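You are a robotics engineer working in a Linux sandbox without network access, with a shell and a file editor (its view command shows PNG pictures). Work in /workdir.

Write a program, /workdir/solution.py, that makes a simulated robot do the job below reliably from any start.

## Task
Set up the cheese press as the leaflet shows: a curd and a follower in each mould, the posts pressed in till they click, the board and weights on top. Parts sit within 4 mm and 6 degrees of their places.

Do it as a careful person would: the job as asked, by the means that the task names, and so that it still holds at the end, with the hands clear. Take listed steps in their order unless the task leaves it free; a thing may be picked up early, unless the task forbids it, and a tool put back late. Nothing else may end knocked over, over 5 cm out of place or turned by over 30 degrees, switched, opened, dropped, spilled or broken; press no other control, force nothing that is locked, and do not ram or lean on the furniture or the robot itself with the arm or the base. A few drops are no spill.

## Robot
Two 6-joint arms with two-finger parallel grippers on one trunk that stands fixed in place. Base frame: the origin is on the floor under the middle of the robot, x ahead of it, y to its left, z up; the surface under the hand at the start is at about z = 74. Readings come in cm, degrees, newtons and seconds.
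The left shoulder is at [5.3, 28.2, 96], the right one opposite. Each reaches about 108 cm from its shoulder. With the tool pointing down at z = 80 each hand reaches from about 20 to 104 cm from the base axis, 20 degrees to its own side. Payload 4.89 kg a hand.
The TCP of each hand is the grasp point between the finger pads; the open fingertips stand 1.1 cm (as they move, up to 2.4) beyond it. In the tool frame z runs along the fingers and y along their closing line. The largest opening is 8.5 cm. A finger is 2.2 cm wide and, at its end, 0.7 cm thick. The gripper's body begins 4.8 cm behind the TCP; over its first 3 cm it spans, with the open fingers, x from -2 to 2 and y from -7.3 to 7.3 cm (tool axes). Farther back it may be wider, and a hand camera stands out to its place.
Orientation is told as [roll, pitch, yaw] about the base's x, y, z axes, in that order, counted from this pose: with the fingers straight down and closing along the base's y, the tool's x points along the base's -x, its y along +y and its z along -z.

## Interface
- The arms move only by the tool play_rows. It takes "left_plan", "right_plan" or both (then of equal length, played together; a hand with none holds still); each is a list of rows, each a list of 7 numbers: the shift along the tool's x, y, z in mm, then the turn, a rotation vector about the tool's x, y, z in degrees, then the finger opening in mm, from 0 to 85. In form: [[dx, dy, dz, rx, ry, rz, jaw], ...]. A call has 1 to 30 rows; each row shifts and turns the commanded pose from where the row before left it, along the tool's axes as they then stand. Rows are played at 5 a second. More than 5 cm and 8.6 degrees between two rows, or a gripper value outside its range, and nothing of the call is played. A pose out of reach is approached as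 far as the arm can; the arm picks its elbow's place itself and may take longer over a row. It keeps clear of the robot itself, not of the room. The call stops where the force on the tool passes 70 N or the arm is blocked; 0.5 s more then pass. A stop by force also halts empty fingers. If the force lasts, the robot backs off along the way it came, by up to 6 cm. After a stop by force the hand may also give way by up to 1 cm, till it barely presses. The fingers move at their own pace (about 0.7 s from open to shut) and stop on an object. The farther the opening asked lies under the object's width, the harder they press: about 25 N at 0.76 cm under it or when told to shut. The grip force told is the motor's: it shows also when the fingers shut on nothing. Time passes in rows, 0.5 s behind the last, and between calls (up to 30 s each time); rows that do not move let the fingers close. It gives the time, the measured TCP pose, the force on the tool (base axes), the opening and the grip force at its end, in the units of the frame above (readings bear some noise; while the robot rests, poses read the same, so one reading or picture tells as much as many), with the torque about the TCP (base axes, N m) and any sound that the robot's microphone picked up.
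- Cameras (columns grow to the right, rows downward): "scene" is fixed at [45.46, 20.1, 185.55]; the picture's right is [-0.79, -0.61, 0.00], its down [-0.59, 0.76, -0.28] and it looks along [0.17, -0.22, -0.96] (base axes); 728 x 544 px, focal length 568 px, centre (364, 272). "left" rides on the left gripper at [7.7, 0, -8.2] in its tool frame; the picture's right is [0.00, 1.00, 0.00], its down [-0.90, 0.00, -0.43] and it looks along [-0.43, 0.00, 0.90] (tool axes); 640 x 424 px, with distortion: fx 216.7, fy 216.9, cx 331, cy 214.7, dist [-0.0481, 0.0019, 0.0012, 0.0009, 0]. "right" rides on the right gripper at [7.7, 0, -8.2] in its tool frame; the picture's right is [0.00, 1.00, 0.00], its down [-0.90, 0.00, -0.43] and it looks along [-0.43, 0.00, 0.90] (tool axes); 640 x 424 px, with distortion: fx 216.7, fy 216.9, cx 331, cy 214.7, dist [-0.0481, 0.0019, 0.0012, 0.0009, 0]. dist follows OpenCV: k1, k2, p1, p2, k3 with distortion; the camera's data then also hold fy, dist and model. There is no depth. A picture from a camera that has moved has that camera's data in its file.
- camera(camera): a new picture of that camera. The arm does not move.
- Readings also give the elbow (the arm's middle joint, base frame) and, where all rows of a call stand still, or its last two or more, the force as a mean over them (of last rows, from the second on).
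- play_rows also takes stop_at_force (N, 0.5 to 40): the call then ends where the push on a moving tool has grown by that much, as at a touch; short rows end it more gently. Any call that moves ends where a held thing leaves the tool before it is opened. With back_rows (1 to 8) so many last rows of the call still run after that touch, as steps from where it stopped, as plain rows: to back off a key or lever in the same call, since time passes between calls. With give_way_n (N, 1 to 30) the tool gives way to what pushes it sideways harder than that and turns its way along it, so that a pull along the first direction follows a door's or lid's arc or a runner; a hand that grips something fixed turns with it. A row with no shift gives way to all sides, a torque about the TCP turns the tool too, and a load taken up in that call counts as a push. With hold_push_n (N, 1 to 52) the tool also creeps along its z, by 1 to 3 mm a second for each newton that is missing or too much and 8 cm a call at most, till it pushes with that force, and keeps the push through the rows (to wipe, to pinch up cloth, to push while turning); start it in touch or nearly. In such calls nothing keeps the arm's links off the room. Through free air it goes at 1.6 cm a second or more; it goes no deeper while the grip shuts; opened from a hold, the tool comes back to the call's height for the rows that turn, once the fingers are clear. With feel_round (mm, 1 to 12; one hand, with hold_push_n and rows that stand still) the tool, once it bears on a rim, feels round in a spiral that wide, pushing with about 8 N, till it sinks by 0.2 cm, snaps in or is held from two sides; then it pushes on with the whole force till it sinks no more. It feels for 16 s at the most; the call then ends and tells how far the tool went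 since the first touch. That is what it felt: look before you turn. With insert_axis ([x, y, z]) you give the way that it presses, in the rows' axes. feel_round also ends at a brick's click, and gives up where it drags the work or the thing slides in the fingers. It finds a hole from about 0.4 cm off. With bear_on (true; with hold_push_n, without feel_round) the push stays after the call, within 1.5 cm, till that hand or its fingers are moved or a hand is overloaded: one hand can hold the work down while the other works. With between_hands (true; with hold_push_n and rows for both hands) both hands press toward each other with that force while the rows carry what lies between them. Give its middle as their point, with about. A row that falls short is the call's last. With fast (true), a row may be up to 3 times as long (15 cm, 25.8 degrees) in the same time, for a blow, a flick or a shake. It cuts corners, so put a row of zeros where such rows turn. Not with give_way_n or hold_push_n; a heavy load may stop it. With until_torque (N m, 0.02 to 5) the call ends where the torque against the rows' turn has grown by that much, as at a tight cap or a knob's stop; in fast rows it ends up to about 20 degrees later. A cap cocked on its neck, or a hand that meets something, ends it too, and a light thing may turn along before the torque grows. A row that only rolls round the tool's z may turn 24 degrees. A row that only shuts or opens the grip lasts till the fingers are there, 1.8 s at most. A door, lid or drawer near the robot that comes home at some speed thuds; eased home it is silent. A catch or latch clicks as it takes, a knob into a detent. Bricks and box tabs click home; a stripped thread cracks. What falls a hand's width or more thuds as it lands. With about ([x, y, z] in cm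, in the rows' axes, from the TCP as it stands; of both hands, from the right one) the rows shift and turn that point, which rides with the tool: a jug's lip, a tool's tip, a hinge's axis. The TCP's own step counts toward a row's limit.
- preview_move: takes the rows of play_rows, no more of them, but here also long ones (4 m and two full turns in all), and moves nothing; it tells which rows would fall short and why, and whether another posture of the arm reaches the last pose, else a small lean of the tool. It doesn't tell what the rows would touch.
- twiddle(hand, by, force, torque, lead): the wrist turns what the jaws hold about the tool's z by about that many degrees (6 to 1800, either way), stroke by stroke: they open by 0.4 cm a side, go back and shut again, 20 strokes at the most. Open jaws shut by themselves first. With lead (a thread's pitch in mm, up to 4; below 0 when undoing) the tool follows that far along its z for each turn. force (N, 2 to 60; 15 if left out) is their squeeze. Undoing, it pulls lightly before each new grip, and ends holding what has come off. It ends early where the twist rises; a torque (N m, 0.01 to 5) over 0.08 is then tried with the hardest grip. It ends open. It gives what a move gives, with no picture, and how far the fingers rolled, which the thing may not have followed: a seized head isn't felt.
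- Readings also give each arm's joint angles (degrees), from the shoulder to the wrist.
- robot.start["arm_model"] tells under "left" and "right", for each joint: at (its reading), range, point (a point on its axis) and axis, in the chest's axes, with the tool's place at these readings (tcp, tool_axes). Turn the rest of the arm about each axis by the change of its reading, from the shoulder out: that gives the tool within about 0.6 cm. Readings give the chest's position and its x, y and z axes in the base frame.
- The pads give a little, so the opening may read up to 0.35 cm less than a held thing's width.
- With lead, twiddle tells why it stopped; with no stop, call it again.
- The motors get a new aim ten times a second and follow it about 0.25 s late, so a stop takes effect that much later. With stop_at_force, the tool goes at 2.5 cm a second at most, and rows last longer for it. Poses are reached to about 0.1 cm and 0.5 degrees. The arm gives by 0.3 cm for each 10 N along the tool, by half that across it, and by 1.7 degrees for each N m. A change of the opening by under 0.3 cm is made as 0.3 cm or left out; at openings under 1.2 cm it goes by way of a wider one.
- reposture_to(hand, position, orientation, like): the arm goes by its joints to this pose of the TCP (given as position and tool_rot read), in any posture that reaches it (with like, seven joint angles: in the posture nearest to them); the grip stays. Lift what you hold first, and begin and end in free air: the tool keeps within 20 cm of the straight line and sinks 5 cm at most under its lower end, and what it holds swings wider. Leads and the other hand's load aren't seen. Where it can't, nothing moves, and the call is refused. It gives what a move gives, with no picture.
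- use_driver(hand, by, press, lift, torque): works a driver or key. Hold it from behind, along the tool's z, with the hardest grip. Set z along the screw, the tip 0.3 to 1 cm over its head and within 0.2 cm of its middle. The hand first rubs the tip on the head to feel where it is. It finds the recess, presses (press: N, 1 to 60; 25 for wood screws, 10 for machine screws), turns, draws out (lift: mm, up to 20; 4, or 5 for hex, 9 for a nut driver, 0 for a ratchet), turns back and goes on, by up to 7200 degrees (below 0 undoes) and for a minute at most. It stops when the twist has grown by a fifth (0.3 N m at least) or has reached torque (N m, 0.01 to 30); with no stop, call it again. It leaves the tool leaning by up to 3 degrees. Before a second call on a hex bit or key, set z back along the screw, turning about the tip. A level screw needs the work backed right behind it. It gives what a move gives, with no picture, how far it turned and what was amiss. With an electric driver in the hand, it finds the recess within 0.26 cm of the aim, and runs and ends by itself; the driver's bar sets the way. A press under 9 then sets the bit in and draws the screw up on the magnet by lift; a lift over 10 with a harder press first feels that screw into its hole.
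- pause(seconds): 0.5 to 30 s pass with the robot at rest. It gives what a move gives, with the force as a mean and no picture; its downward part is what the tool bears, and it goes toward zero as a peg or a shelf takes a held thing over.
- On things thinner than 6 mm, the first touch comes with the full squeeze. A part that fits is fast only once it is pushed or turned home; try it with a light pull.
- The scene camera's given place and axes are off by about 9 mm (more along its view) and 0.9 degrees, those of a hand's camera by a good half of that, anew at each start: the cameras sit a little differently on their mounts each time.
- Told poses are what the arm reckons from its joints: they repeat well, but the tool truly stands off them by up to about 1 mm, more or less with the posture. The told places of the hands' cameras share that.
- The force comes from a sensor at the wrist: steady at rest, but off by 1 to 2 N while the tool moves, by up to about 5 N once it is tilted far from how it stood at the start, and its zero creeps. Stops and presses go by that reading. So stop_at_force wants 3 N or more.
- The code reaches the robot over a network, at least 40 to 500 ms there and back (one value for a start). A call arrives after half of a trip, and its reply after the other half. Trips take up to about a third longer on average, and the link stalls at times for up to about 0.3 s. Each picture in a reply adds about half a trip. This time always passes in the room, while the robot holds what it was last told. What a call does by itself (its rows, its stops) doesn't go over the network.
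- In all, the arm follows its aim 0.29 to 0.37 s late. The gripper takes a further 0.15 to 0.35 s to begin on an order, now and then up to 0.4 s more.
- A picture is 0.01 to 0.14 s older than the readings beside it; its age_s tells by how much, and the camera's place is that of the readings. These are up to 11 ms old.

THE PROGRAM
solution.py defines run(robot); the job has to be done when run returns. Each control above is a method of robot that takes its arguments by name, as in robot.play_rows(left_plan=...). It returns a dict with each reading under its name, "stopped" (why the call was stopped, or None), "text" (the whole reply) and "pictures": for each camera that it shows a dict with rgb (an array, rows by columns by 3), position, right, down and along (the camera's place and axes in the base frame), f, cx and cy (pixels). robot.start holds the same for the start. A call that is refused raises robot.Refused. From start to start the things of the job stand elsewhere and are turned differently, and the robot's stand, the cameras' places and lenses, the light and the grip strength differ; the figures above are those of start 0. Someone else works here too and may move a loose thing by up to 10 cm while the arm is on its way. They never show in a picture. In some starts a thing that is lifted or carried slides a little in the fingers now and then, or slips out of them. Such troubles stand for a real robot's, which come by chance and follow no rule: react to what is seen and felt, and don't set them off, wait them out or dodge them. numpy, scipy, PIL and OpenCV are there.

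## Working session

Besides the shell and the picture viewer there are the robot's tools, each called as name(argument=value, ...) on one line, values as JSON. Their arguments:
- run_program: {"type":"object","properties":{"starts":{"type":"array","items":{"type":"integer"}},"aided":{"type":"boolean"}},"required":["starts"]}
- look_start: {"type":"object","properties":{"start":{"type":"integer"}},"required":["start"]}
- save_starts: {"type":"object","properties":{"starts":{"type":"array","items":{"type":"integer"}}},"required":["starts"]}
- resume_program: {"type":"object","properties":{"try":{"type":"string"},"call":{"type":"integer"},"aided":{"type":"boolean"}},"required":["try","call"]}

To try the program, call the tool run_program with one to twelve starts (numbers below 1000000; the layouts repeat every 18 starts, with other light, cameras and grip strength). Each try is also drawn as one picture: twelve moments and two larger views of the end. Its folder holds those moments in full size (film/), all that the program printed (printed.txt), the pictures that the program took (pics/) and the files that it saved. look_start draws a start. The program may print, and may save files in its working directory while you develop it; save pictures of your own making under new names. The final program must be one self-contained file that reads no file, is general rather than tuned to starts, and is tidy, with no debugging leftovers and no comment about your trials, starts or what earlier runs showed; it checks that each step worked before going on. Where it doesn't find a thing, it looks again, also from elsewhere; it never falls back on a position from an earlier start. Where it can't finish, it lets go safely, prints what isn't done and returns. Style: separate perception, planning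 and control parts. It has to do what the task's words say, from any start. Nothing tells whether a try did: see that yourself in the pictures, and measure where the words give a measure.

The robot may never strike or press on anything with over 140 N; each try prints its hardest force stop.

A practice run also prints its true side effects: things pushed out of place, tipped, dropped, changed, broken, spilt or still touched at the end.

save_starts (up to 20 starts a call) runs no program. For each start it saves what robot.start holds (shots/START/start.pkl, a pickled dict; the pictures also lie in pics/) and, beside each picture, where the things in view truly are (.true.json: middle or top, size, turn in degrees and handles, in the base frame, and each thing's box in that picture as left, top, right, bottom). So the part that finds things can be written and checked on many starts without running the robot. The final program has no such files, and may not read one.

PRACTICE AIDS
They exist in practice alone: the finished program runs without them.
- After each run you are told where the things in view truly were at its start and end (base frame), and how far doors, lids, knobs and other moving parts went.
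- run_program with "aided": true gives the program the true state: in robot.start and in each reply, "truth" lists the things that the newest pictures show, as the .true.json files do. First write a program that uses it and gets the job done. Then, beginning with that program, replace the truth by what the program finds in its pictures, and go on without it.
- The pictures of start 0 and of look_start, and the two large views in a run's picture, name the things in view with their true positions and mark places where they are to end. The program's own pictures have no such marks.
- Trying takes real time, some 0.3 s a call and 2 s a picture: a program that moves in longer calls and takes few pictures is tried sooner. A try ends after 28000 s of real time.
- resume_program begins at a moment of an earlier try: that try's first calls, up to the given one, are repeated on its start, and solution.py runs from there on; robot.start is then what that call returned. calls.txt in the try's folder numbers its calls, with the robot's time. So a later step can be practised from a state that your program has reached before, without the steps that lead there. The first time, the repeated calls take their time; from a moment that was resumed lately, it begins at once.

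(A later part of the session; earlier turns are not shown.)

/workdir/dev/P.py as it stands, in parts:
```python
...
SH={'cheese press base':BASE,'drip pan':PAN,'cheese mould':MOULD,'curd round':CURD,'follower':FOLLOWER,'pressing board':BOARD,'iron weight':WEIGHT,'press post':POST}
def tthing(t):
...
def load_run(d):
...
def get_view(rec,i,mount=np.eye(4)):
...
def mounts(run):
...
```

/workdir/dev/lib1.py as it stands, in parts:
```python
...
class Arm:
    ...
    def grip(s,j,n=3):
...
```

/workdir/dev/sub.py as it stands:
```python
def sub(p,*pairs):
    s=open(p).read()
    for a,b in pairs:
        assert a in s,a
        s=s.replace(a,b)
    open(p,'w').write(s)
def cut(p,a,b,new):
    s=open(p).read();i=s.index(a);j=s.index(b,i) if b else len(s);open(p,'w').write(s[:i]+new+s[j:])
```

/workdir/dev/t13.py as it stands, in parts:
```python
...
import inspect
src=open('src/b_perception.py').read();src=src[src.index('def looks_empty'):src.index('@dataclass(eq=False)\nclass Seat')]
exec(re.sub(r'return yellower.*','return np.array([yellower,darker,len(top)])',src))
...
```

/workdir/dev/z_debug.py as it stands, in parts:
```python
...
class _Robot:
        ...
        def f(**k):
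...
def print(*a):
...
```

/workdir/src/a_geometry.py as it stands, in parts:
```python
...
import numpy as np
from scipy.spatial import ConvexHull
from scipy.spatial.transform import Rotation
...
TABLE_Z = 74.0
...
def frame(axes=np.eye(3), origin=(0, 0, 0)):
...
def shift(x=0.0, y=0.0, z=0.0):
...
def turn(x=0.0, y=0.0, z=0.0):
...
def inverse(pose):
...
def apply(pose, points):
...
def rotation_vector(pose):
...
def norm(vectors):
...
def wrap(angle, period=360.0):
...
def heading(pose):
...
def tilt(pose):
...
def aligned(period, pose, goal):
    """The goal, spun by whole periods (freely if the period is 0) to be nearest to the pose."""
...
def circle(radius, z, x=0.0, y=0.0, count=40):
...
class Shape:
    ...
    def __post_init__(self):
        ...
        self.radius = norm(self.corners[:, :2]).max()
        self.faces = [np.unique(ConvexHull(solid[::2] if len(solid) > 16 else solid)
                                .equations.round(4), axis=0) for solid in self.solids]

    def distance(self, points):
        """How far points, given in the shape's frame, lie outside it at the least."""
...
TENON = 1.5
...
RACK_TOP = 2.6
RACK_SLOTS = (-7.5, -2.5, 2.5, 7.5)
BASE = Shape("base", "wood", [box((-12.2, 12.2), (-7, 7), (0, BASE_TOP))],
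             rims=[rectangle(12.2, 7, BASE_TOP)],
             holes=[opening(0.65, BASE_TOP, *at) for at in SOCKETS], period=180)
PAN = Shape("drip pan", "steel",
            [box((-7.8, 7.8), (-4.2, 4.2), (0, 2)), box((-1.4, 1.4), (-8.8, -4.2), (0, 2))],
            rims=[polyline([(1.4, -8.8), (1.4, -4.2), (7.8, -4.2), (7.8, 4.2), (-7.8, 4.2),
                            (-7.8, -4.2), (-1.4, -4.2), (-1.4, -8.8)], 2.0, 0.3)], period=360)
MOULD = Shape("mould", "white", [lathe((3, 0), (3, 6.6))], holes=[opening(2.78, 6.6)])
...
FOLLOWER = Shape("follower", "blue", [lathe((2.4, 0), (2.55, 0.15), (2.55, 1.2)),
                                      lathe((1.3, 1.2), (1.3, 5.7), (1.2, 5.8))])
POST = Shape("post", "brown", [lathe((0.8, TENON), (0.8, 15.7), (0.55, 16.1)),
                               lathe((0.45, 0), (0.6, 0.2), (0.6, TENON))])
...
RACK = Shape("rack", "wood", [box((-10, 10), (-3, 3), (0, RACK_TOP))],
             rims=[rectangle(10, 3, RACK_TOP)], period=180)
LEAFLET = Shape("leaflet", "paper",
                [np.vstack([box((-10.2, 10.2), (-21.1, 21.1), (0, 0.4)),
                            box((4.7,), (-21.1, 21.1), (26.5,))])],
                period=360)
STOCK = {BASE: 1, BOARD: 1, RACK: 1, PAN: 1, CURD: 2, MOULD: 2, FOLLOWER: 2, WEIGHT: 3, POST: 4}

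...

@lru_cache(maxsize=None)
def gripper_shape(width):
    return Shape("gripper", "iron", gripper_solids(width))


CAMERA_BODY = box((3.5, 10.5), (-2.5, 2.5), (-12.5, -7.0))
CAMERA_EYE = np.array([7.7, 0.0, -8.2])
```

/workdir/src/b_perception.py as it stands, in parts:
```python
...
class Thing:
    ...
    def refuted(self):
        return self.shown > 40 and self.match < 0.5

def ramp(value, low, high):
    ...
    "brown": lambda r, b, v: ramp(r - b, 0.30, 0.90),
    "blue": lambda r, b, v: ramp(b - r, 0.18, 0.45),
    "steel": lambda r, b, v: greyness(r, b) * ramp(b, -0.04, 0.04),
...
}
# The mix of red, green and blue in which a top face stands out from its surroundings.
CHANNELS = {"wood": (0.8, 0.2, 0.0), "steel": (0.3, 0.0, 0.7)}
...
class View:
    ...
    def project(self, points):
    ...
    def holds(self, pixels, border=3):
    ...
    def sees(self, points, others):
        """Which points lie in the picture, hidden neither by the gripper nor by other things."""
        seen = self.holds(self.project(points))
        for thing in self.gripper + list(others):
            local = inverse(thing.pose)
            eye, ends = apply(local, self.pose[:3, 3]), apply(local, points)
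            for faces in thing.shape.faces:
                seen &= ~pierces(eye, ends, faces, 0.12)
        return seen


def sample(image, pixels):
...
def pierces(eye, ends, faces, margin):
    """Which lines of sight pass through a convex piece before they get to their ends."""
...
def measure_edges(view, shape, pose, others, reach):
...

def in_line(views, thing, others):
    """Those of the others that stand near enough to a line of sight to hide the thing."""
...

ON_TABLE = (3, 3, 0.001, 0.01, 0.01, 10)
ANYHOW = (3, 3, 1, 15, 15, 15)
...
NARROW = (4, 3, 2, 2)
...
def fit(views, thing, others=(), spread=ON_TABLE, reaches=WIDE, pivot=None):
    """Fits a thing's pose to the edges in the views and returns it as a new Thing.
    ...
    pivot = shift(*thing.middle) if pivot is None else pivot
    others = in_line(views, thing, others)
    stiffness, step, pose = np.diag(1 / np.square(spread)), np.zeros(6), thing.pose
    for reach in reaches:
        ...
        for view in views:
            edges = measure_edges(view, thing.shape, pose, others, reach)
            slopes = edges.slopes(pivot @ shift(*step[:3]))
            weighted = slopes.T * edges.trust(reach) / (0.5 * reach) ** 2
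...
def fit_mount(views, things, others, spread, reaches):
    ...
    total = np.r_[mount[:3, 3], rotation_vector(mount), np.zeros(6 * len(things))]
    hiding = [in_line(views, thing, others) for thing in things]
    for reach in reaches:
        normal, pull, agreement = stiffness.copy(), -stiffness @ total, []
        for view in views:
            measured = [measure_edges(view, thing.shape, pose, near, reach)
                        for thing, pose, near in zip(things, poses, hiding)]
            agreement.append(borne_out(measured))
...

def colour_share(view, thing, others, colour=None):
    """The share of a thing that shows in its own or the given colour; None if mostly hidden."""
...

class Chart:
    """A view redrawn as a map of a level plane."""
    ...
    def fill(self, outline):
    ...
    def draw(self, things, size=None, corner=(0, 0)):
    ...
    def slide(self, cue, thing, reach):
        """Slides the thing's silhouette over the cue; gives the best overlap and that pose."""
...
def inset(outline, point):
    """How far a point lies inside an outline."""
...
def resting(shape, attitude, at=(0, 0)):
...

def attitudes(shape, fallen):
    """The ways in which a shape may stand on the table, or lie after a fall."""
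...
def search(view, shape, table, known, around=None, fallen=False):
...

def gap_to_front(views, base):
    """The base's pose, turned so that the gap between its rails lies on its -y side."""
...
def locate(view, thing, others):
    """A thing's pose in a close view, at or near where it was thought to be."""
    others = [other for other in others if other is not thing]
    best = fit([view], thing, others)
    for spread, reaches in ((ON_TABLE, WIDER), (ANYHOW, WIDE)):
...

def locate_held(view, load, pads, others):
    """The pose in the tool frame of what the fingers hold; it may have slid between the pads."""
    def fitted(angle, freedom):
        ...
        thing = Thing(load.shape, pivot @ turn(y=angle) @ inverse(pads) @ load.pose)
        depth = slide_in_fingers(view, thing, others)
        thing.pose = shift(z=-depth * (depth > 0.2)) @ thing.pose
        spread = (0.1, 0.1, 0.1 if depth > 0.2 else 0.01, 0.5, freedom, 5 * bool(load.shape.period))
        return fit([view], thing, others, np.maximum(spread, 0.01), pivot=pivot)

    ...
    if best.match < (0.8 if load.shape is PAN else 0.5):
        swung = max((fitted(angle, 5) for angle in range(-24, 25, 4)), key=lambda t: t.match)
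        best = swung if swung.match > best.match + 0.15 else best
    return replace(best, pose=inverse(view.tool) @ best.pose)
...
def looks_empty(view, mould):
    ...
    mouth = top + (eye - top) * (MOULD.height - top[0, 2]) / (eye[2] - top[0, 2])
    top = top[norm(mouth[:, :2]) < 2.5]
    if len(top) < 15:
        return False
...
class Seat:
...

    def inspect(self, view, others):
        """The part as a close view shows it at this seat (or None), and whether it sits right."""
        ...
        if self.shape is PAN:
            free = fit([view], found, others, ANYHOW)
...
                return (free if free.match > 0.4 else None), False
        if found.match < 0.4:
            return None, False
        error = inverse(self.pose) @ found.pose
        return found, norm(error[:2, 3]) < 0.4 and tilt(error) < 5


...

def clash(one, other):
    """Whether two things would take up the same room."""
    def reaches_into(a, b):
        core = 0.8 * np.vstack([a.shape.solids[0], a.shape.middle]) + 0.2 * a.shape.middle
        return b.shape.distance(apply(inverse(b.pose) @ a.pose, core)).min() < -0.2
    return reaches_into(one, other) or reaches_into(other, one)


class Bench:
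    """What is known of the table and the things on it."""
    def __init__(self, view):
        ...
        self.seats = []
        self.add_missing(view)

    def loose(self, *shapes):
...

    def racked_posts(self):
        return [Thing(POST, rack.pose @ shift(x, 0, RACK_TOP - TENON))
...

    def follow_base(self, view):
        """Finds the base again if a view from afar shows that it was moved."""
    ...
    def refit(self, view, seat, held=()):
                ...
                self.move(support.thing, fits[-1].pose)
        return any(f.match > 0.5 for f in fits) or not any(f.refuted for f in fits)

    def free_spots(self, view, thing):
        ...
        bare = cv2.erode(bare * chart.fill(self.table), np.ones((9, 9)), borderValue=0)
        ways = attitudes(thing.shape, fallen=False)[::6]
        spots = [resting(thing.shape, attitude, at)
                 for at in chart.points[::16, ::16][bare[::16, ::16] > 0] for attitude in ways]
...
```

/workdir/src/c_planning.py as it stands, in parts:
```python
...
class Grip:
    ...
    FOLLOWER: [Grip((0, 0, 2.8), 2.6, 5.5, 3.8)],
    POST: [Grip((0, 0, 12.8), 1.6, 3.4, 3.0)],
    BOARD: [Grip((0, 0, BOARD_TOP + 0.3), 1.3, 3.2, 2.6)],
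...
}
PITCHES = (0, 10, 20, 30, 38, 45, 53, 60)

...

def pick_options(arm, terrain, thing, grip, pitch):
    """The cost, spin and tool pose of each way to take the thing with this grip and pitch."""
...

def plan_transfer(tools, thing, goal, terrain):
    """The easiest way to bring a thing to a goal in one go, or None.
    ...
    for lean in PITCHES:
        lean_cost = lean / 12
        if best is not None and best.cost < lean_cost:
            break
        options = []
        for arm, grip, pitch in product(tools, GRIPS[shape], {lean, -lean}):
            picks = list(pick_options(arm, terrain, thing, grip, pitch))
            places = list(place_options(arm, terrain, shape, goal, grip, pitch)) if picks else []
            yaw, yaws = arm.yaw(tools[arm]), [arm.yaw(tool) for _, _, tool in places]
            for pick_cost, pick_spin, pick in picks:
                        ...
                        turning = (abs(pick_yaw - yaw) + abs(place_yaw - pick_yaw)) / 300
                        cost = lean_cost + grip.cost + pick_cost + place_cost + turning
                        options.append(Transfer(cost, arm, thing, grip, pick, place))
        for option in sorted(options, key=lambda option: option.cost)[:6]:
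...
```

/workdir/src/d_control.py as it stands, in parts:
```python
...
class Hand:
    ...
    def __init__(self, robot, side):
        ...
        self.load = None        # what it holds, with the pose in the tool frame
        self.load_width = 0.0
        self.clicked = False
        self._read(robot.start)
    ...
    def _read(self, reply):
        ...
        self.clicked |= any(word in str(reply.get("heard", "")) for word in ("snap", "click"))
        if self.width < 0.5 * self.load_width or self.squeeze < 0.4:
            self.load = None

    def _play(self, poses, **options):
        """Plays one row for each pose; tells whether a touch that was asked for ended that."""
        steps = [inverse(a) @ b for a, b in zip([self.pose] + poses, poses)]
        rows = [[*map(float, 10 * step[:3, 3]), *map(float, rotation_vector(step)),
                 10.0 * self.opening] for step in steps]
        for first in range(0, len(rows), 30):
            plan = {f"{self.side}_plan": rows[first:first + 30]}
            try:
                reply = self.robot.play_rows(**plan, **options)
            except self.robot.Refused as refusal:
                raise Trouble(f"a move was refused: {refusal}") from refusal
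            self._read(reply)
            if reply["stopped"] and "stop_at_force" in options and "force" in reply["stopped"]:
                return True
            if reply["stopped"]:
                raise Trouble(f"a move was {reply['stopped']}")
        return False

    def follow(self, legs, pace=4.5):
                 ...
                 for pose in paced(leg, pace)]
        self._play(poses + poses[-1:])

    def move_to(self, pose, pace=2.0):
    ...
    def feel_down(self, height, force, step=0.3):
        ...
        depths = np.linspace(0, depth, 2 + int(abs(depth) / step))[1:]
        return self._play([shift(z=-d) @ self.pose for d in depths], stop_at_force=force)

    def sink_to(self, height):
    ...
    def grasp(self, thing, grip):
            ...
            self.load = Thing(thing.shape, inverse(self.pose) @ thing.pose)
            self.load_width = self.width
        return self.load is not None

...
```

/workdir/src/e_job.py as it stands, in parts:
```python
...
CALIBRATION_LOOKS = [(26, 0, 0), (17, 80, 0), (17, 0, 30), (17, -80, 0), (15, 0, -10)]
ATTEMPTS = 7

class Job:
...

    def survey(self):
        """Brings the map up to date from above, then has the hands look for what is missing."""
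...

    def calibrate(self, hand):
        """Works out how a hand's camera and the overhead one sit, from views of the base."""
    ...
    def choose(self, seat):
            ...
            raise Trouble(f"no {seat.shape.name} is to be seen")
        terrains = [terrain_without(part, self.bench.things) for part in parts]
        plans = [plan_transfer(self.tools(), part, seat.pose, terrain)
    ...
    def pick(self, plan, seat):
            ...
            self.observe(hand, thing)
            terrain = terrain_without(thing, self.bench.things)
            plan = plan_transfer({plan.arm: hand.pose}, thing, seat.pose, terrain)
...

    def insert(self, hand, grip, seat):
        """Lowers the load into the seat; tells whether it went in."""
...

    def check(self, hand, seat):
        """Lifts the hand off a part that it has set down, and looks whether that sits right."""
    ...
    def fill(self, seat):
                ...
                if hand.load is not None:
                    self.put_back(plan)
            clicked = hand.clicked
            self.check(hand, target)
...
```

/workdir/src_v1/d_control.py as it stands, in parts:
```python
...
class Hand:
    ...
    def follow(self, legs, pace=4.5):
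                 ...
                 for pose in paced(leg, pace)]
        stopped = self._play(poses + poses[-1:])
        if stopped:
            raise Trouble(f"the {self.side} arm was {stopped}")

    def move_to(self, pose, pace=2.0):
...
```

```bash
cd /workdir && python - <<'E'
import sys;sys.path.insert(0,'dev')
from sub import *
P='src/b_perception.py'
sub(P,('''def locate_held(''','''def slide_of_post(view, post):
    """How far a held post has sunk, judged by where its brown side ends between the fingers."""
    eye = apply(inverse(post.pose), view.pose[:3, 3])
    depths = np.arange(3.0, -1.0, -0.05)
    points = apply(post.pose, [[*(0.55 * eye[:2] / norm(eye[:2])), POST.height + 0.1 - depth]
                               for depth in depths])
    red, blue, _ = sample(view.colour, view.project(points)[None])[0].T
    pale = red - blue < 0.7 * np.median((red - blue)[:10])
    plain = pale.any() and tilt(post.pose) < 20 and view.sees(points, []).all()
    return depths[pale.argmax()] if plain else 0.0


def locate_held('''),
('''        depth = slide_in_fingers(view, thing, others)
        thing.pose = shift(z=-depth * (depth > 0.2)) @ thing.pose
        spread = (0.1, 0.1, 0.1 if depth > 0.2 else 0.01, 0.5, freedom, 5 * bool(load.shape.period))
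''','''        depth = (slide_of_post(view, thing) if load.shape is POST
                 else slide_in_fingers(view, thing, others))
        slid = abs(depth) > 0.25
        thing.pose = shift(z=-depth * slid) @ thing.pose
        spread = (0.1, 0.1, 0.1 * slid, 0.5, freedom, 5 * bool(load.shape.period))
'''),
('''        swung = max((fitted(angle, 5) for angle in range(-24, 25, 4)), key=lambda t: t.match)
''','''        swung = max((fitted(angle, 5) for angle in range(-20, 21, 4)),
                    key=lambda thing: thing.match - tilt(inverse(best.pose) @ thing.pose) / 150)
'''),
# faster occlusion test
('''        for thing in self.gripper + list(others):
            local = inverse(thing.pose)
            eye, ends = apply(local, self.pose[:3, 3]), apply(local, points)
            for faces in thing.shape.faces:
                seen &= ~pierces(eye, ends, faces, 0.12)
        return seen
''','''        sights = points - self.pose[:3, 3]
        sights = sights / norm(sights)[:, None]
        for thing in self.gripper + list(others):
            way = thing.middle - self.pose[:3, 3]
            near = np.flatnonzero(seen & (way @ way - (sights @ way) ** 2 < thing.shape.span ** 2))
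            if len(near):
                local = inverse(thing.pose)
                eye, ends = apply(local, self.pose[:3, 3]), apply(local, points[near])
                for faces in thing.shape.faces:
                    seen[near] &= ~pierces(eye, ends, faces, 0.12)
        return seen
'''),
("    others = in_line(views, thing, others)\n","    others = without(thing, others)\n"),
("    hiding = [in_line(views, thing, others) for thing in things]\n",""),
('''measure_edges(view, thing.shape, pose, near, reach)
                        for thing, pose, near in zip(things, poses, hiding)]''','''measure_edges(view, thing.shape, pose, others, reach)
                        for thing, pose in zip(things, poses)]'''),
)
cut(P,'def in_line','ON_TABLE =','''def without(thing, things):
    return [other for other in things if other is not thing]


''')
cut(P,'def colour_share','class Chart','''@lru_cache(maxsize=None)
def inner_points(shape):
    """Points spread through a shape's inside."""
    points = np.random.default_rng(0).uniform(shape.corners.min(0), shape.corners.max(0), (900, 3))
    return points[shape.distance(points) < -0.15][:120]


def colour_share(view, thing, others, colour=None):
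    """The share of a thing that shows in its own or the given colour; None if mostly hidden."""
    points = apply(thing.pose, inner_points(thing.shape))
    seen = view.sees(points, without(thing, others))
    if seen.mean() < 0.4:
        return None
    cue = view.cue(colour or thing.shape.colour)
    return float(sample(cue, view.project(points[seen])[None]).mean())


''')
cut(P,'def attitudes','def gap_to_front','''def search(view, shape, table, known, around=None):
    """All places where the view shows this shape standing on the table, best first."""
    low, high = (table.min(0) - 8, table.max(0) + 8) if around is None else (
        around[:2] - 16 - shape.radius, around[:2] + 16 + shape.radius)
    chart = Chart(view, low, high, TABLE_Z + min(shape.height / 2, 3))
    on_table = chart.fill(table)
    cue = (chart.cue(shape.colour) * (1 - chart.draw(known + view.gripper))
           * cv2.dilate(on_table, np.ones((9, 9))))
    girth, reach = min(np.ptp(shape.solids[0], axis=0)[:2]), 0.6 * shape.radius
    mass = cv2.GaussianBlur(cue * on_table, (0, 0), 0.25 * girth / chart.CELL)
    found = []
    for _ in range(8 if shape.period else 60):
        _, most, _, cell = cv2.minMaxLoc(mass)
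        if most < 0.4:
            break
        cv2.circle(mass, cell, int(1.4 * reach / chart.CELL), 0, -1)
        guesses = [Thing(shape, resting(shape, turn(z=angle), chart.points[cell[::-1]]))
                   for angle in np.arange(0, shape.period or 1, 5)]
        overlap, pose = max((chart.slide(cue, guess, reach) for guess in guesses),
                            key=lambda slid: slid[0])
        if overlap > 0.3:
            thing = fit([view], Thing(shape, pose), known, reaches=(6, 4, 3, 2))
            thing.match *= np.sqrt(overlap * (colour_share(view, thing, known) or 0))
            found += [thing] if inset(table, thing.middle) > -1 else []
    distinct = []
    for thing in sorted(found, key=lambda thing: -thing.match):
        if all(norm(thing.middle - other.middle) > 0.8 * girth for other in distinct):
            distinct.append(thing)
    return distinct


class Cloud:
    """For each point above the table, how well several views agree that it has a colour."""
    CELL, HEIGHT = 0.6, 24

    def __init__(self, views, colour, table, known):
        self.low = np.append(table.min(0), TABLE_Z - self.CELL / 2)
        high = np.append(table.max(0), TABLE_Z + self.HEIGHT)
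        axes = (np.arange(a, b, self.CELL) for a, b in zip(self.low, high))
        grid = np.stack(np.meshgrid(*axes, indexing="ij"), axis=-1)
        columns = grid.reshape(-1, grid.shape[2], 3)
        cues = np.array([sample(view.cue(colour), view.project(columns)).ravel() for view in views])
        likely = np.flatnonzero((cues > 0.5).sum(0) > 2)
        self.points = grid.reshape(-1, 3)[likely]
        seen = np.array([view.sees(self.points, known) for view in views])
        self.values = ((cues[:, likely] * seen).sum(0) / (seen.sum(0) + 0.5)) ** 3
        self.volume = np.zeros(grid.shape[:3])
        self.volume.flat[likely] = self.values
        self.volume[:, :, 0] = 0

    def at(self, points):
        return map_coordinates(self.volume, ((points - self.low) / self.CELL).T, order=1).T

    def peaks(self, count, spacing):
        values = self.values * (self.points[:, 2] > TABLE_Z + 0.5)
        for _ in range(count):
            if values.max(initial=0) > 0.15:
                peak = self.points[values.argmax()]
                values = values * (norm(self.points - peak) > spacing)
                yield peak

    def settle(self, shape, seed, count=40):
        """Poses near the seed in which the shape takes in most of the cloud, with their scores."""
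        random, body = np.random.default_rng(0), inner_points(shape) - shape.middle
        turns = Rotation.random(count, random_state=0).as_matrix()
        middles, rows = np.tile(seed, (count, 1)), np.arange(count)
        for size in np.geomspace(0.5 * shape.span, 0.15, 36):
            steps = random.normal(0, size, (count, 12, 6)) * np.linspace(0, 1, 12)[:, None]
            nudges = Rotation.from_rotvec(steps[..., 3:].reshape(-1, 3) * 0.5 / shape.span)
            tried_turns = nudges.as_matrix().reshape(count, 12, 3, 3) @ turns[:, None]
            tried_middles = middles[:, None] + steps[..., :3]
            scores = self.at(body @ tried_turns.swapaxes(2, 3) + tried_middles[:, :, None]).mean(2)
            best = scores.argmax(1)
            turns, middles = tried_turns[rows, best], tried_middles[rows, best]
        return [(score, frame(axes, middle) @ shift(*-shape.middle))
                for score, axes, middle in zip(scores.max(1), turns, middles)]


def upended(thing):
    body = inner_points(thing.shape)[:, 2].mean() if thing.shape.period else thing.shape.middle[2]
    return Thing(thing.shape, thing.pose @ shift(z=2 * body) @ turn(y=180))


def find_stray(views, shape, table, known):
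    """A part that may stand, lie or lean anywhere, from views from all round; or None."""
    def merit(thing):
        shares = [colour_share(view, thing, known) for view in views]
        shares = [share for share in shares if share is not None]
        level = abs(thing.pose[2, 3] - TABLE_Z) + tilt(thing.pose) < 0.1
        free = not any(clash(thing, other) for other in known)
        return free * (thing.match + 0.08 * level) * np.sqrt(np.sum(shares) / (len(shares) + 0.3))

    def nearest_views(point):
        return sorted(views, key=lambda view: norm(view.pose[:2, 3] - point[:2]))[:5]

    found = [fit(nearest_views(thing.middle), thing, known, reaches=NARROW)
             for thing in search(views[0], shape, table, known)[:3] if shape is not POST]
    cloud = Cloud(views, STRICTER.get(shape.colour, shape.colour), table, known)
    for seed in cloud.peaks(5, spacing=7):
        if max(map(merit, found), default=0) > 0.8:
            break
        rough = [fit(nearest_views(seed), Thing(shape, pose), known, ANYHOW, (7, 5, 4, 3))
                 for _, pose in sorted(cloud.settle(shape, seed), key=lambda s: -s[0])[:20]]
        for thing in sorted(rough, key=lambda thing: -thing.match)[:3]:
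            found += [fit(views, way, known, ANYHOW, (6, 5) + NARROW)
                      for way in (thing, upended(thing))]
    best = max(found, key=merit, default=None)
    if best is None or merit(best) < 0.45:
        return None
    return upended(best) if shape in (CURD, WEIGHT) and tilt(best.pose) > 90 else best


''')
cut(P,'def clash','class Bench','')
sub(P,('def find_stray(','''def clash(one, other):
    """Whether the middle of either thing lies well inside the other."""
    def inside(a, b):
        core = apply(inverse(b.pose) @ a.pose, inner_points(a.shape).mean(0))
        return b.shape.distance(core) < -0.45
    return inside(one, other) or inside(other, one)


def find_stray('''),
('''    "blue": lambda''','''    "deep brown": lambda r, b, v: ramp(r - b, 0.60, 0.85),
    "blue": lambda'''),
('# The mix of red','STRICTER = {"brown": "deep brown"}\n# The mix of red'),
('''    others = [other for other in others if other is not thing]
    best = fit''','''    others = without(thing, others)
    best = fit'''),
('        self.add_missing(view)\n','        self.add_standing(view)\n'))
cut(P,'    def racked_posts','    def follow_base','''    def add_standing(self, view):
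        """Adds those of the missing things that stand in the view, the plainest first."""
        for least in (0.65, 0.35):
            found = [thing for shape in self.missing() if shape is not POST
                     for thing in search(view, shape, self.table, self.things)]
            for thing in sorted(found, key=lambda thing: -thing.match):
                if (thing.match > least and thing.shape in self.missing()
                        and not any(clash(thing, other) for other in self.things)):
                    self.add(thing)

    def add(self, thing):
        self.things.append(thing)
        if thing.shape is BASE:
            self.base.thing = thing
        if thing.shape is RACK:
            self.things += [Thing(POST, thing.pose @ shift(x, 0, RACK_TOP - TENON))
                            for x in RACK_SLOTS]

    def add_strays(self, views):
        """Adds the missing parts wherever they have got to, be it into their own seat."""
        due = next((seat for seat in self.seats if seat.thing is None), self.base)
        for shape in self.missing():
            while shape in self.missing():
                thing = find_stray(views, shape, self.table, self.things)
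                if thing is None and shape is due.shape is CURD and not any(
                        looks_empty(view, due.support.thing) for view in views[1:]):
                    thing = Thing(CURD, due.pose) if due.thing is None else None
                if thing is None:
                    break
                self.add(thing)
                if shape is due.shape and due.holds(thing):
                    due.thing = thing

''')
sub(P,('''        error = inverse(self.pose) @ found.pose
        return found, norm(error[:2, 3]) < 0.4 and tilt(error) < 5
''','''        return found, self.holds(found)
'''),('''    def inspect(''','''    def holds(self, thing):
        error = inverse(self.pose) @ thing.pose
        corners = apply(error, self.shape.corners[self.shape.corners[:, 2] == 0])
        return (norm(error[:2, 3]) < 0.4 and corners[:, 2].max() < 0.35 and tilt(error) < 5
                and abs(wrap(heading(error), self.shape.period or 1)) < 5)

    def inspect('''),
('''            free = fit([view], found, others, ANYHOW)
            if tilt(free.pose) > 1.8 or free.pose[2, 3] > self.pose[2, 3] + 0.35:
                return (free if free.match > 0.4 else None), False
''','''            free = fit([view], found, others, ANYHOW)
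            found = found if self.holds(free) else free
'''),
('''    top = top[norm(mouth[:, :2]) < 2.5]
''','''    top = top[(norm(mouth[:, :2]) < 2.5) & view.sees(apply(mould.pose, top), [])]
'''),
('''        return any(f.match > 0.5 for f in fits) or not any(f.refuted for f in fits)
''','''        return not fits[-1].refuted
'''),
('''        ways = attitudes(thing.shape, fallen=False)[::6]
''','''        ways = [turn(z=angle) for angle in np.arange(0, thing.shape.period or 1, 30)]
        if tilt(thing.pose) > 45 and thing.shape in LYING:
            lying = [turn(z=angle) @ turn(y=LYING[thing.shape]) for angle in range(0, 360, 90)]
            ways = lying if thing.shape is POST else ways + lying
'''),
("self.shown > 40 and self.match < 0.5","self.shown > 40 and self.match < 0.4"))
sub('src/a_geometry.py',('from scipy.spatial import','from scipy.ndimage import map_coordinates\nfrom scipy.spatial import'),
('''        self.faces = [np''','''        self.span = norm(self.corners - self.middle).max() + 0.3
        self.faces = [np'''),
('STOCK = {','LYING = {POST: 90, MOULD: 90, CURD: 90, WEIGHT: 90, FOLLOWER: 104.6}    # tilt when on its side\nSTOCK = {'))
# ---------------- planning
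C='src/c_planning.py'
cut(C,'def pick_options','def plan_transfer','''def holds(arm, terrain, thing, grip, pitch, opening, leeway=0.0):
    """The cost, spin and tool pose of each way to hold the thing with this grip and pitch.

    leeway is how far the fingers may stay above their place where something is in their way.
    """
    lying, pose = 30 < tilt(thing.pose) < 150, with_level_side(thing)
    for spin in grip.spins:
        local = grip.tool(spin, pitch)
        tool = pose @ local
        if abs(tool[2, 1]) > (0.1 if lying and not thing.shape.period else 0.6):
            continue
        tool = raised_clear(terrain, tool, grip.width, 1.0 if lying else leeway)
        cost = pose_cost(arm, terrain, tool, opening) + 3 * abs(tool[2, 1])
        if cost < np.inf and thing.shape.distance(
                apply(local, hand_points(grip.width)[1])).min() > 0.05:
            yield cost, spin, tool


''')
sub(C,('''            picks = list(pick_options(arm, terrain, thing, grip, pitch))
            places = list(place_options(arm, terrain, shape, goal, grip, pitch)) if picks else []
''','''            picks = list(holds(arm, terrain, thing, grip, pitch, grip.approach))
            places = picks and list(holds(arm, terrain, Thing(shape, goal), grip, pitch,
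                                          grip.release, leeway=5.0 * (shape is CURD)))
'''),
('PITCHES = (0, 10, 20, 30, 38, 45, 53, 60)','PITCHES = (0, 10, 20, 30, 38, 45, 53, 60, 75, 90, 105, 120, 135, 150)'),
('POST: [Grip((0, 0, 12.8), 1.6, 3.4, 3.0)]','POST: [Grip((0, 0, 12.8), 1.6, 3.4, 3.0), Grip((0, 0, 9.5), 1.6, 3.4, 3.0, cost=1),\n           Grip((0, 0, 6.0), 1.6, 3.4, 3.0, cost=1)]'),
('''        lean_cost = lean / 12
        if best is not None and best.cost < lean_cost:
            break
''','''        lean_cost = lean / 12 if tilt(thing.pose) < 30 else 0.0
        if lean > 65 + tilt(goal) or (best is not None and best.cost < lean_cost):
            break
'''),
('''                        cost = lean_cost + grip.cost + pick_cost + place_cost + turning
''','''                        leaning = lean_cost or 6 * (1 + max(pick[2, 2], place[2, 2]))
                        cost = leaning + grip.cost + pick_cost + place_cost + turning
'''))
# ---------------- control
D='src/d_control.py'
cut(D,'    def _play','    def follow','''    def _play(self, poses, **options):
        """Plays one row for each pose; gives the reason why that was stopped, or None."""
        steps = [inverse(a) @ b for a, b in zip([self.pose] + poses, poses)]
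        rows = [[*map(float, 10 * step[:3, 3]), *map(float, rotation_vector(step)),
                 10.0 * self.opening] for step in steps]
        for first in range(0, len(rows), 30):
            plan = {f"{self.side}_plan": rows[first:first + 30]}
            try:
                reply = self.robot.play_rows(**plan, **options)
            except self.robot.Refused as refusal:
                raise Trouble(f"a move was refused: {refusal}") from refusal
            self._read(reply)
            if reply["stopped"]:
                return reply["stopped"]
        return None

''')
sub(D,('''        self._play(poses + poses[-1:])
''','''        stopped = self._play(poses + poses[-1:])
        if stopped:
            raise Trouble(f"a move was {stopped}")
'''),
('''        return self._play([shift(z=-d) @ self.pose for d in depths], stop_at_force=force)
''','''        stopped = self._play([shift(z=-d) @ self.pose for d in depths], stop_at_force=force)
        if stopped and "force" not in stopped:
            raise Trouble(f"a move was {stopped}")
        return bool(stopped)
'''),
('''        if self.width < 0.5 * self.load_width or self.squeeze < 0.4:
''','''        if self.width < 0.12 or (self.squeeze < 0.4 and self.width < self.opening + 0.1):
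'''),("        self.load_width = 0.0\n",""),("            self.load_width = self.width\n",""))
# ---------------- job
J='src/e_job.py'
cut(J,'    def survey','    def calibrate','''    def look_around(self):
        """Views of the whole table through the hands' cameras."""
        low, high = self.bench.table.min(0), self.bench.table.max(0)
        for across, ahead in TOUR:
            target = np.append(low + (high - low) * (ahead, across), TABLE_Z)
            hand = min(self.hands.values(), key=lambda hand: norm(hand.arm.shoulder - target))
            view = self.look_at(hand, target, 40 if self.doubt else 33)
            if view is not None:
                yield view

    def survey(self):
        """Brings the map up to date from above, then has the hands look for what is missing."""
        view = self.overview()
        if self.bench is None or not self.bench.seats:
            self.bench = Bench(view)
            if self.bench.missing():
                for view in self.look_around():
                    self.bench.add_standing(view)
        else:
            self.bench.drop_gone(view)
            self.bench.follow_base(view)
            if self.bench.missing():
                self.bench.add_strays([view, *self.look_around()])

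''')
cut(J,'    def insert','    def check','''    def insert(self, hand, grip, seat, nudges):
        """Lowers the load into the seat, trying each nudge aside; tells whether it went in."""
        goal = self.line_up(hand, seat)
        start, height = hand.pose, goal[2, 3]
        if seat.shape is CURD:      # the fingers don't fit into a mould, so it slides the rest
            height = raised_clear(self.terrain(), goal, grip.width, 6.0)[2, 3]
        for nudge in nudges:
            hand.move_to(shift(*nudge) @ start)
            if seat.shape is CURD:
                inside = not hand.feel_down(height, 4) or hand.pose[2, 3] < height + 0.6
            else:
                inside = hand.sink_to(height)
            if seat.shape is PAN and seat.support:      # on a rail it just swivels in the fingers
                hand.rub(0.25)
                inside = hand.sink_to(height)
            if inside:
                return True
            hand.rise(start[2, 3] - hand.pose[2, 3])
        return False

    def put(self, plan, seat):
        """Carries the load to the seat and lets go of it there."""
        hand, load = self.hands[plan.arm], plan.load
        hand.rise(2, pace=0.6)
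        seated = aligned(seat.shape.period, plan.place @ load.pose, seat.pose)
        self.travel(hand, shift(z=seat.entry + 1.5) @ seated @ inverse(load.pose))
        if not any(self.insert(hand, plan.grip, seat, nudges) for nudges in NUDGES):
            raise Trouble(f"the {seat.shape.name} does not go into its place")
        hand.open_to(plan.grip.release)

''')
sub(J,('                    self.put_back(plan)\n','''                    origin = Seat(seat.shape, plan.thing.pose, TENON)
                    self.put(replace(plan, place=plan.pick), origin)
                    self.bench.things.append(plan.thing)
'''),
('terrain_without(part, self.bench.things)','Terrain(without(part, self.bench.things))'),
('terrain_without(thing, self.bench.things)','Terrain(without(thing, self.bench.things))'),
('ATTEMPTS = 7','''TOUR = [(0.15, 0.3), (0.15, 0.8), (0.38, 0.8), (0.38, 0.3),
        (0.62, 0.3), (0.62, 0.8), (0.85, 0.8), (0.85, 0.3)]
NUDGES = [np.zeros((1, 3)), np.zeros((1, 3)), circle(0.15, 0, count=6), circle(0.32, 0, count=10)]
ATTEMPTS = 7'''))
E
./build.sh; cat > dev/t16.py <<'E'
exec(open('dev/P.py').read())
rec=load_run('007_start6');M=mounts('007_start6');cams=[i for i,r in enumerate(rec) if r[0]=='camera' and 317<i<338];print(cams)
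views=[get_view(rec,i,M[rec[i][1]['camera']]) for i in cams];v=views[0]
b=Bench(get_view(rec,3,M['scene']));fix=[t for t in b.things if t.shape in(RACK,LEAFLET)]
tt=[t for t in v.truth if t['name'] in SH];T=[tthing(t) for t in tt];ims=[]
for k in range(len(T)):
    if T[k].shape is BASE:continue
    known=fix+[x for j,x in enumerate(T) if j!=k and tt[j]['tilt']<5];t0=time.time();f=find_stray(views,T[k].shape,b.table,known)
    print(tt[k]['name'],tt[k]['centre'],tt[k]['tilt'],f and (f.middle,round(tilt(f.pose)),round(f.match,2)),round(time.time()-t0))
E
python dev/t16.py
```

```text
1866 solution.py
[320, 323, 325, 327, 329, 333, 335]
drip pan [78.9, 4.1, 78.0] 0 (array([ 67.  , -14.91,  73.83]), 7, np.float64(0.6)) 11
cheese mould [80.7, 0.1, 80.7] 0 (array([80.16, -1.37, 80.93]), 101, np.float64(0.58)) 10
follower [80.7, 0.1, 84.7] 0 None 7
cheese mould [81.6, 7.7, 80.7] 0 None 10
follower [81.5, 7.7, 84.7] 0 (array([81.39,  7.59, 85.62]), 4, np.float64(0.47)) 7
pressing board [79.6, 41.4, 76.4] 0 (array([79.59, 41.39, 76.4 ]), 0, np.float64(0.98)) 1
iron weight [65.2, 28.2, 75.3] 0 (array([65.24, 28.25, 75.35]), 0, np.float64(0.95)) 1
iron weight [64.9, 0.2, 75.3] 0 (array([64.86,  0.21, 75.35]), 0, np.float64(0.97)) 1
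iron weight [66.0, 18.9, 75.3] 0 (array([66.03, 18.91, 75.35]), 0, np.float64(0.95)) 1
press post [86.7, 13.1, 83.6] 0 (array([86.62, 13.1 , 83.65]), 0, np.float64(0.96)) 5
press post [84.6, -6.4, 83.6] 0 (array([84.52, -6.32, 83.65]), 0, np.float64(0.96)) 2
press post [77.7, 14.1, 83.6] 0 (array([77.72, 14.1 , 84.94]), 180, np.float64(0.82)) 7
press post [100.1, 28.4, 81.3] 58 (array([99.99, 28.17, 81.47]), 122, np.float64(0.81)) 7
```

```bash
cd /workdir && ls && wc -l src/*.py && cat build.sh && cat src/a_geometry.py
```

```text
build.sh
dev
lg
mont.py
pics
runs
shots
solution.py
src
src_v1
start0
tr.py
  213 src/a_geometry.py
  768 src/b_perception.py
  339 src/c_planning.py
  143 src/d_control.py
  337 src/e_job.py
 1800 total
#!/bin/bash
cd /workdir
python - "$1" <<'P'
import glob,sys
s='\n\n\n'.join(open(f).read().strip('\n') for f in sorted(glob.glob('src/[a-y]_*.py')))+'\n'
if sys.argv[1]!='final': s+=open('dev/z_debug.py').read()
open('solution.py','w').write(s)
P
python -c "import solution" && wc -l solution.py
"""Sets up the cheese press: pan, moulds, curds, followers, posts, board, weights.

Lengths are in cm, angles in degrees, forces in newtons. Poses are 4 x 4 matrices.
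The file has five parts: geometry and models, perception, planning, control, the job.
"""
from dataclasses import dataclass, field, replace
from functools import lru_cache
from itertools import product

import cv2
import numpy as np
from scipy.ndimage import map_coordinates
from scipy.spatial import ConvexHull
from scipy.spatial.transform import Rotation

# =============================================================================
# Geometry and models
# =============================================================================

TABLE_Z = 74.0
UP = np.array([0.0, 0.0, 1.0])
TOOL_DOWN = np.diag([-1.0, 1.0, -1.0, 1.0])


def frame(axes=np.eye(3), origin=(0, 0, 0)):
    pose = np.eye(4)
    pose[:3, :3], pose[:3, 3] = axes, origin
    return pose


def shift(x=0.0, y=0.0, z=0.0):
    return frame(origin=(x, y, z))


def turn(x=0.0, y=0.0, z=0.0):
    return frame(cv2.Rodrigues(np.radians([x, y, z], dtype=float))[0])


def small_move(step):
    """The pose for a shift and a rotation vector."""
    return shift(*step[:3]) @ turn(*step[3:6])


def inverse(pose):
    return frame(pose[:3, :3].T, -pose[:3, :3].T @ pose[:3, 3])


def apply(pose, points):
    return np.asarray(points, float) @ pose[:3, :3].T + pose[:3, 3]


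def rotation_vector(pose):
    return Rotation.from_matrix(pose[:3, :3]).as_rotvec(degrees=True)


def norm(vectors):
    return np.linalg.norm(vectors, axis=-1)


def wrap(angle, period=360.0):
    return (angle + period / 2) % period - period / 2


def heading(pose):
    return np.degrees(np.arctan2(-pose[0, 1], pose[1, 1]))


def tilt(pose):
    return np.degrees(np.arccos(np.clip(pose[2, 2], -1, 1)))


def swing(source, target):
    """The least rotation that takes one unit vector to another."""
    axis = np.cross(source, target)
    angle = np.degrees(np.arctan2(norm(axis), source @ target))
    return turn(*(axis / norm(axis) * angle)) if norm(axis) > 1e-9 else turn(x=angle)


def aligned(period, pose, goal):
    """The goal, spun by whole periods (freely if the period is 0) to be nearest to the pose."""
    relative = inverse(goal) @ pose
    spin = heading(swing(relative[:3, 2], UP) @ relative)
    return goal @ turn(z=spin - wrap(spin, period) if period else spin)


def circle(radius, z, x=0.0, y=0.0, count=40):
    angle = np.linspace(0, 2 * np.pi, count, endpoint=False)
    return np.c_[x + radius * np.cos(angle), y + radius * np.sin(angle), np.full(count, z)]


def lathe(*profile, x=0.0):
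    """The corners of a convex body of revolution, from (radius, height) pairs."""
    return np.vstack([circle(radius, z, x) for radius, z in profile])


def box(xs, ys, zs):
    return np.array([(x, y, z) for x in xs for y in ys for z in zs], float)


def polyline(corners, z, spacing=0.4):
    """Points along a level chain of corners, and for each a step to its right."""
    points, steps = [], []
    for start, end in zip(np.array(corners[:-1], float), np.array(corners[1:], float)):
        length = norm(end - start)
        along = (end - start) / length
        for distance in np.arange(spacing, length - spacing / 2, spacing):
            points.append([*(start + along * distance), z])
            steps.append([along[1], -along[0], 0.0])
    return np.array(points), np.array(steps)


def rectangle(half_x, half_y, z):
    signs = [(-1, -1), (1, -1), (1, 1), (-1, 1), (-1, -1)]
    return polyline([(a * half_x, b * half_y) for a, b in signs], z)


def opening(radius, z, x=0.0, y=0.0):
    """Points round the rim of a hole, and for each a step into it."""
    points = circle(radius, z, x, y)
    return points, ([x, y, z] - points) / radius


@dataclass(eq=False)
class Shape:
    """A rigid part. Its origin is the middle of its underside; z is up when it stands."""
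    name: str
    colour: str
    solids: list                                  # convex pieces, as their corners
    rims: list = field(default_factory=list)      # edges of the top face, used for the outline
    holes: list = field(default_factory=list)     # dark openings in the top face
    period: float = 0.0                           # turn after which it is the same; 0 if round

    def __post_init__(self):
        self.corners = np.vstack(self.solids)
        self.height = self.corners[:, 2].max()
        self.middle = np.array([0.0, 0.0, self.height / 2])
        self.radius = norm(self.corners[:, :2]).max()
        self.span = norm(self.corners - self.middle).max() + 0.3
        self.faces = [np.unique(ConvexHull(solid[::2] if len(solid) > 16 else solid)
                                .equations.round(4), axis=0) for solid in self.solids]

    def distance(self, points):
        """How far points, given in the shape's frame, lie outside it at the least."""
        return np.min([(points @ f[:, :3].T + f[:, 3]).max(axis=-1) for f in self.faces], axis=0)


BASE_TOP = 3.0
SOCKETS = [(x, y) for x in (-9.8, 9.8) for y in (-4.5, 4.5)]
PAN_FLOOR = 0.4
PAN_WALL_Y = 4.06
RINGS = (-3.85, 3.85)
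MOULD_FLOOR = 0.4
TENON = 1.5
BOARD_TOP = 1.4
PEGS = (0.0, -6.1, 6.1)
RACK_TOP = 2.6
RACK_SLOTS = (-7.5, -2.5, 2.5, 7.5)

BASE = Shape("base", "wood", [box((-12.2, 12.2), (-7, 7), (0, BASE_TOP))],
             rims=[rectangle(12.2, 7, BASE_TOP)],
             holes=[opening(0.65, BASE_TOP, *at) for at in SOCKETS], period=180)
PAN = Shape("drip pan", "steel",
            [box((-7.8, 7.8), (-4.2, 4.2), (0, 2)), box((-1.4, 1.4), (-8.8, -4.2), (0, 2))],
            rims=[polyline([(1.4, -8.8), (1.4, -4.2), (7.8, -4.2), (7.8, 4.2), (-7.8, 4.2),
                            (-7.8, -4.2), (-1.4, -4.2), (-1.4, -8.8)], 2.0, 0.3)], period=360)
MOULD = Shape("mould", "white", [lathe((3, 0), (3, 6.6))], holes=[opening(2.78, 6.6)])
CURD = Shape("curd", "cream", [lathe((2.18, 0), (2.45, 0.27), (2.45, 3.73), (2.18, 4))])
FOLLOWER = Shape("follower", "blue", [lathe((2.4, 0), (2.55, 0.15), (2.55, 1.2)),
                                      lathe((1.3, 1.2), (1.3, 5.7), (1.2, 5.8))])
POST = Shape("post", "brown", [lathe((0.8, TENON), (0.8, 15.7), (0.55, 16.1)),
                               lathe((0.45, 0), (0.6, 0.2), (0.6, TENON))])
BOARD = Shape("board", "wood",
              [box((-11.8, 11.8), (-6.4, 6.4), (0, BOARD_TOP))]
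              + [lathe((0.65, BOARD_TOP), (0.65, 4.5), (0.45, 4.8), x=x) for x in PEGS],
              rims=[rectangle(11.8, 6.4, BOARD_TOP)],
              holes=[opening(0.9, BOARD_TOP, *at) for at in SOCKETS], period=180)
WEIGHT = Shape("weight", "iron", [lathe((2.75, 0), (2.75, 2.7))], holes=[opening(0.75, 2.7)])
RACK = Shape("rack", "wood", [box((-10, 10), (-3, 3), (0, RACK_TOP))],
             rims=[rectangle(10, 3, RACK_TOP)], period=180)
LEAFLET = Shape("leaflet", "paper",
                [np.vstack([box((-10.2, 10.2), (-21.1, 21.1), (0, 0.4)),
                            box((4.7,), (-21.1, 21.1), (26.5,))])],
                period=360)
LYING = {POST: 90, MOULD: 90, CURD: 90, WEIGHT: 90, FOLLOWER: 104.6}    # tilt when on its side
STOCK = {BASE: 1, BOARD: 1, RACK: 1, PAN: 1, CURD: 2, MOULD: 2, FOLLOWER: 2, WEIGHT: 3, POST: 4}


def fingertip(width):
    """How far the fingertips stand beyond the TCP at this opening."""
    return np.sqrt(32.66 - (width / 2 - 0.58) ** 2) - 3.28


def gripper_solids(width):
    """The fingers, their links and the palm as convex pieces in the tool frame."""
    tip, inner = fingertip(width), width / 2
    finger = np.vstack([box((-1.1, 1.1), (inner, inner + 0.75), (tip,)),
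                        box((-1.1, 1.1), (inner, inner + 1.5), (tip - 3.0, tip - 3.9))])
    links = np.vstack([box((-1.4, 1.4), (inner + 0.1, inner + 1.6), (tip - 3.9,)),
                       box((-1.9, 1.9), (inner + 0.1, inner + 3.1), (tip - 4.6, tip - 5.6)),
                       box((-1.9, 1.9), (0.6, 6.6), (-7.8,))])
    palm = np.vstack([box((-2, 2), (-2, 2), (-4.8,)), lathe((3.8, -7.8), (3.8, -15))])
    return [finger, finger * [1, -1, 1], links, links * [1, -1, 1], palm]


@lru_cache(maxsize=None)
def gripper_shape(width):
    return Shape("gripper", "iron", gripper_solids(width))


CAMERA_BODY = box((3.5, 10.5), (-2.5, 2.5), (-12.5, -7.0))
CAMERA_EYE = np.array([7.7, 0.0, -8.2])
```

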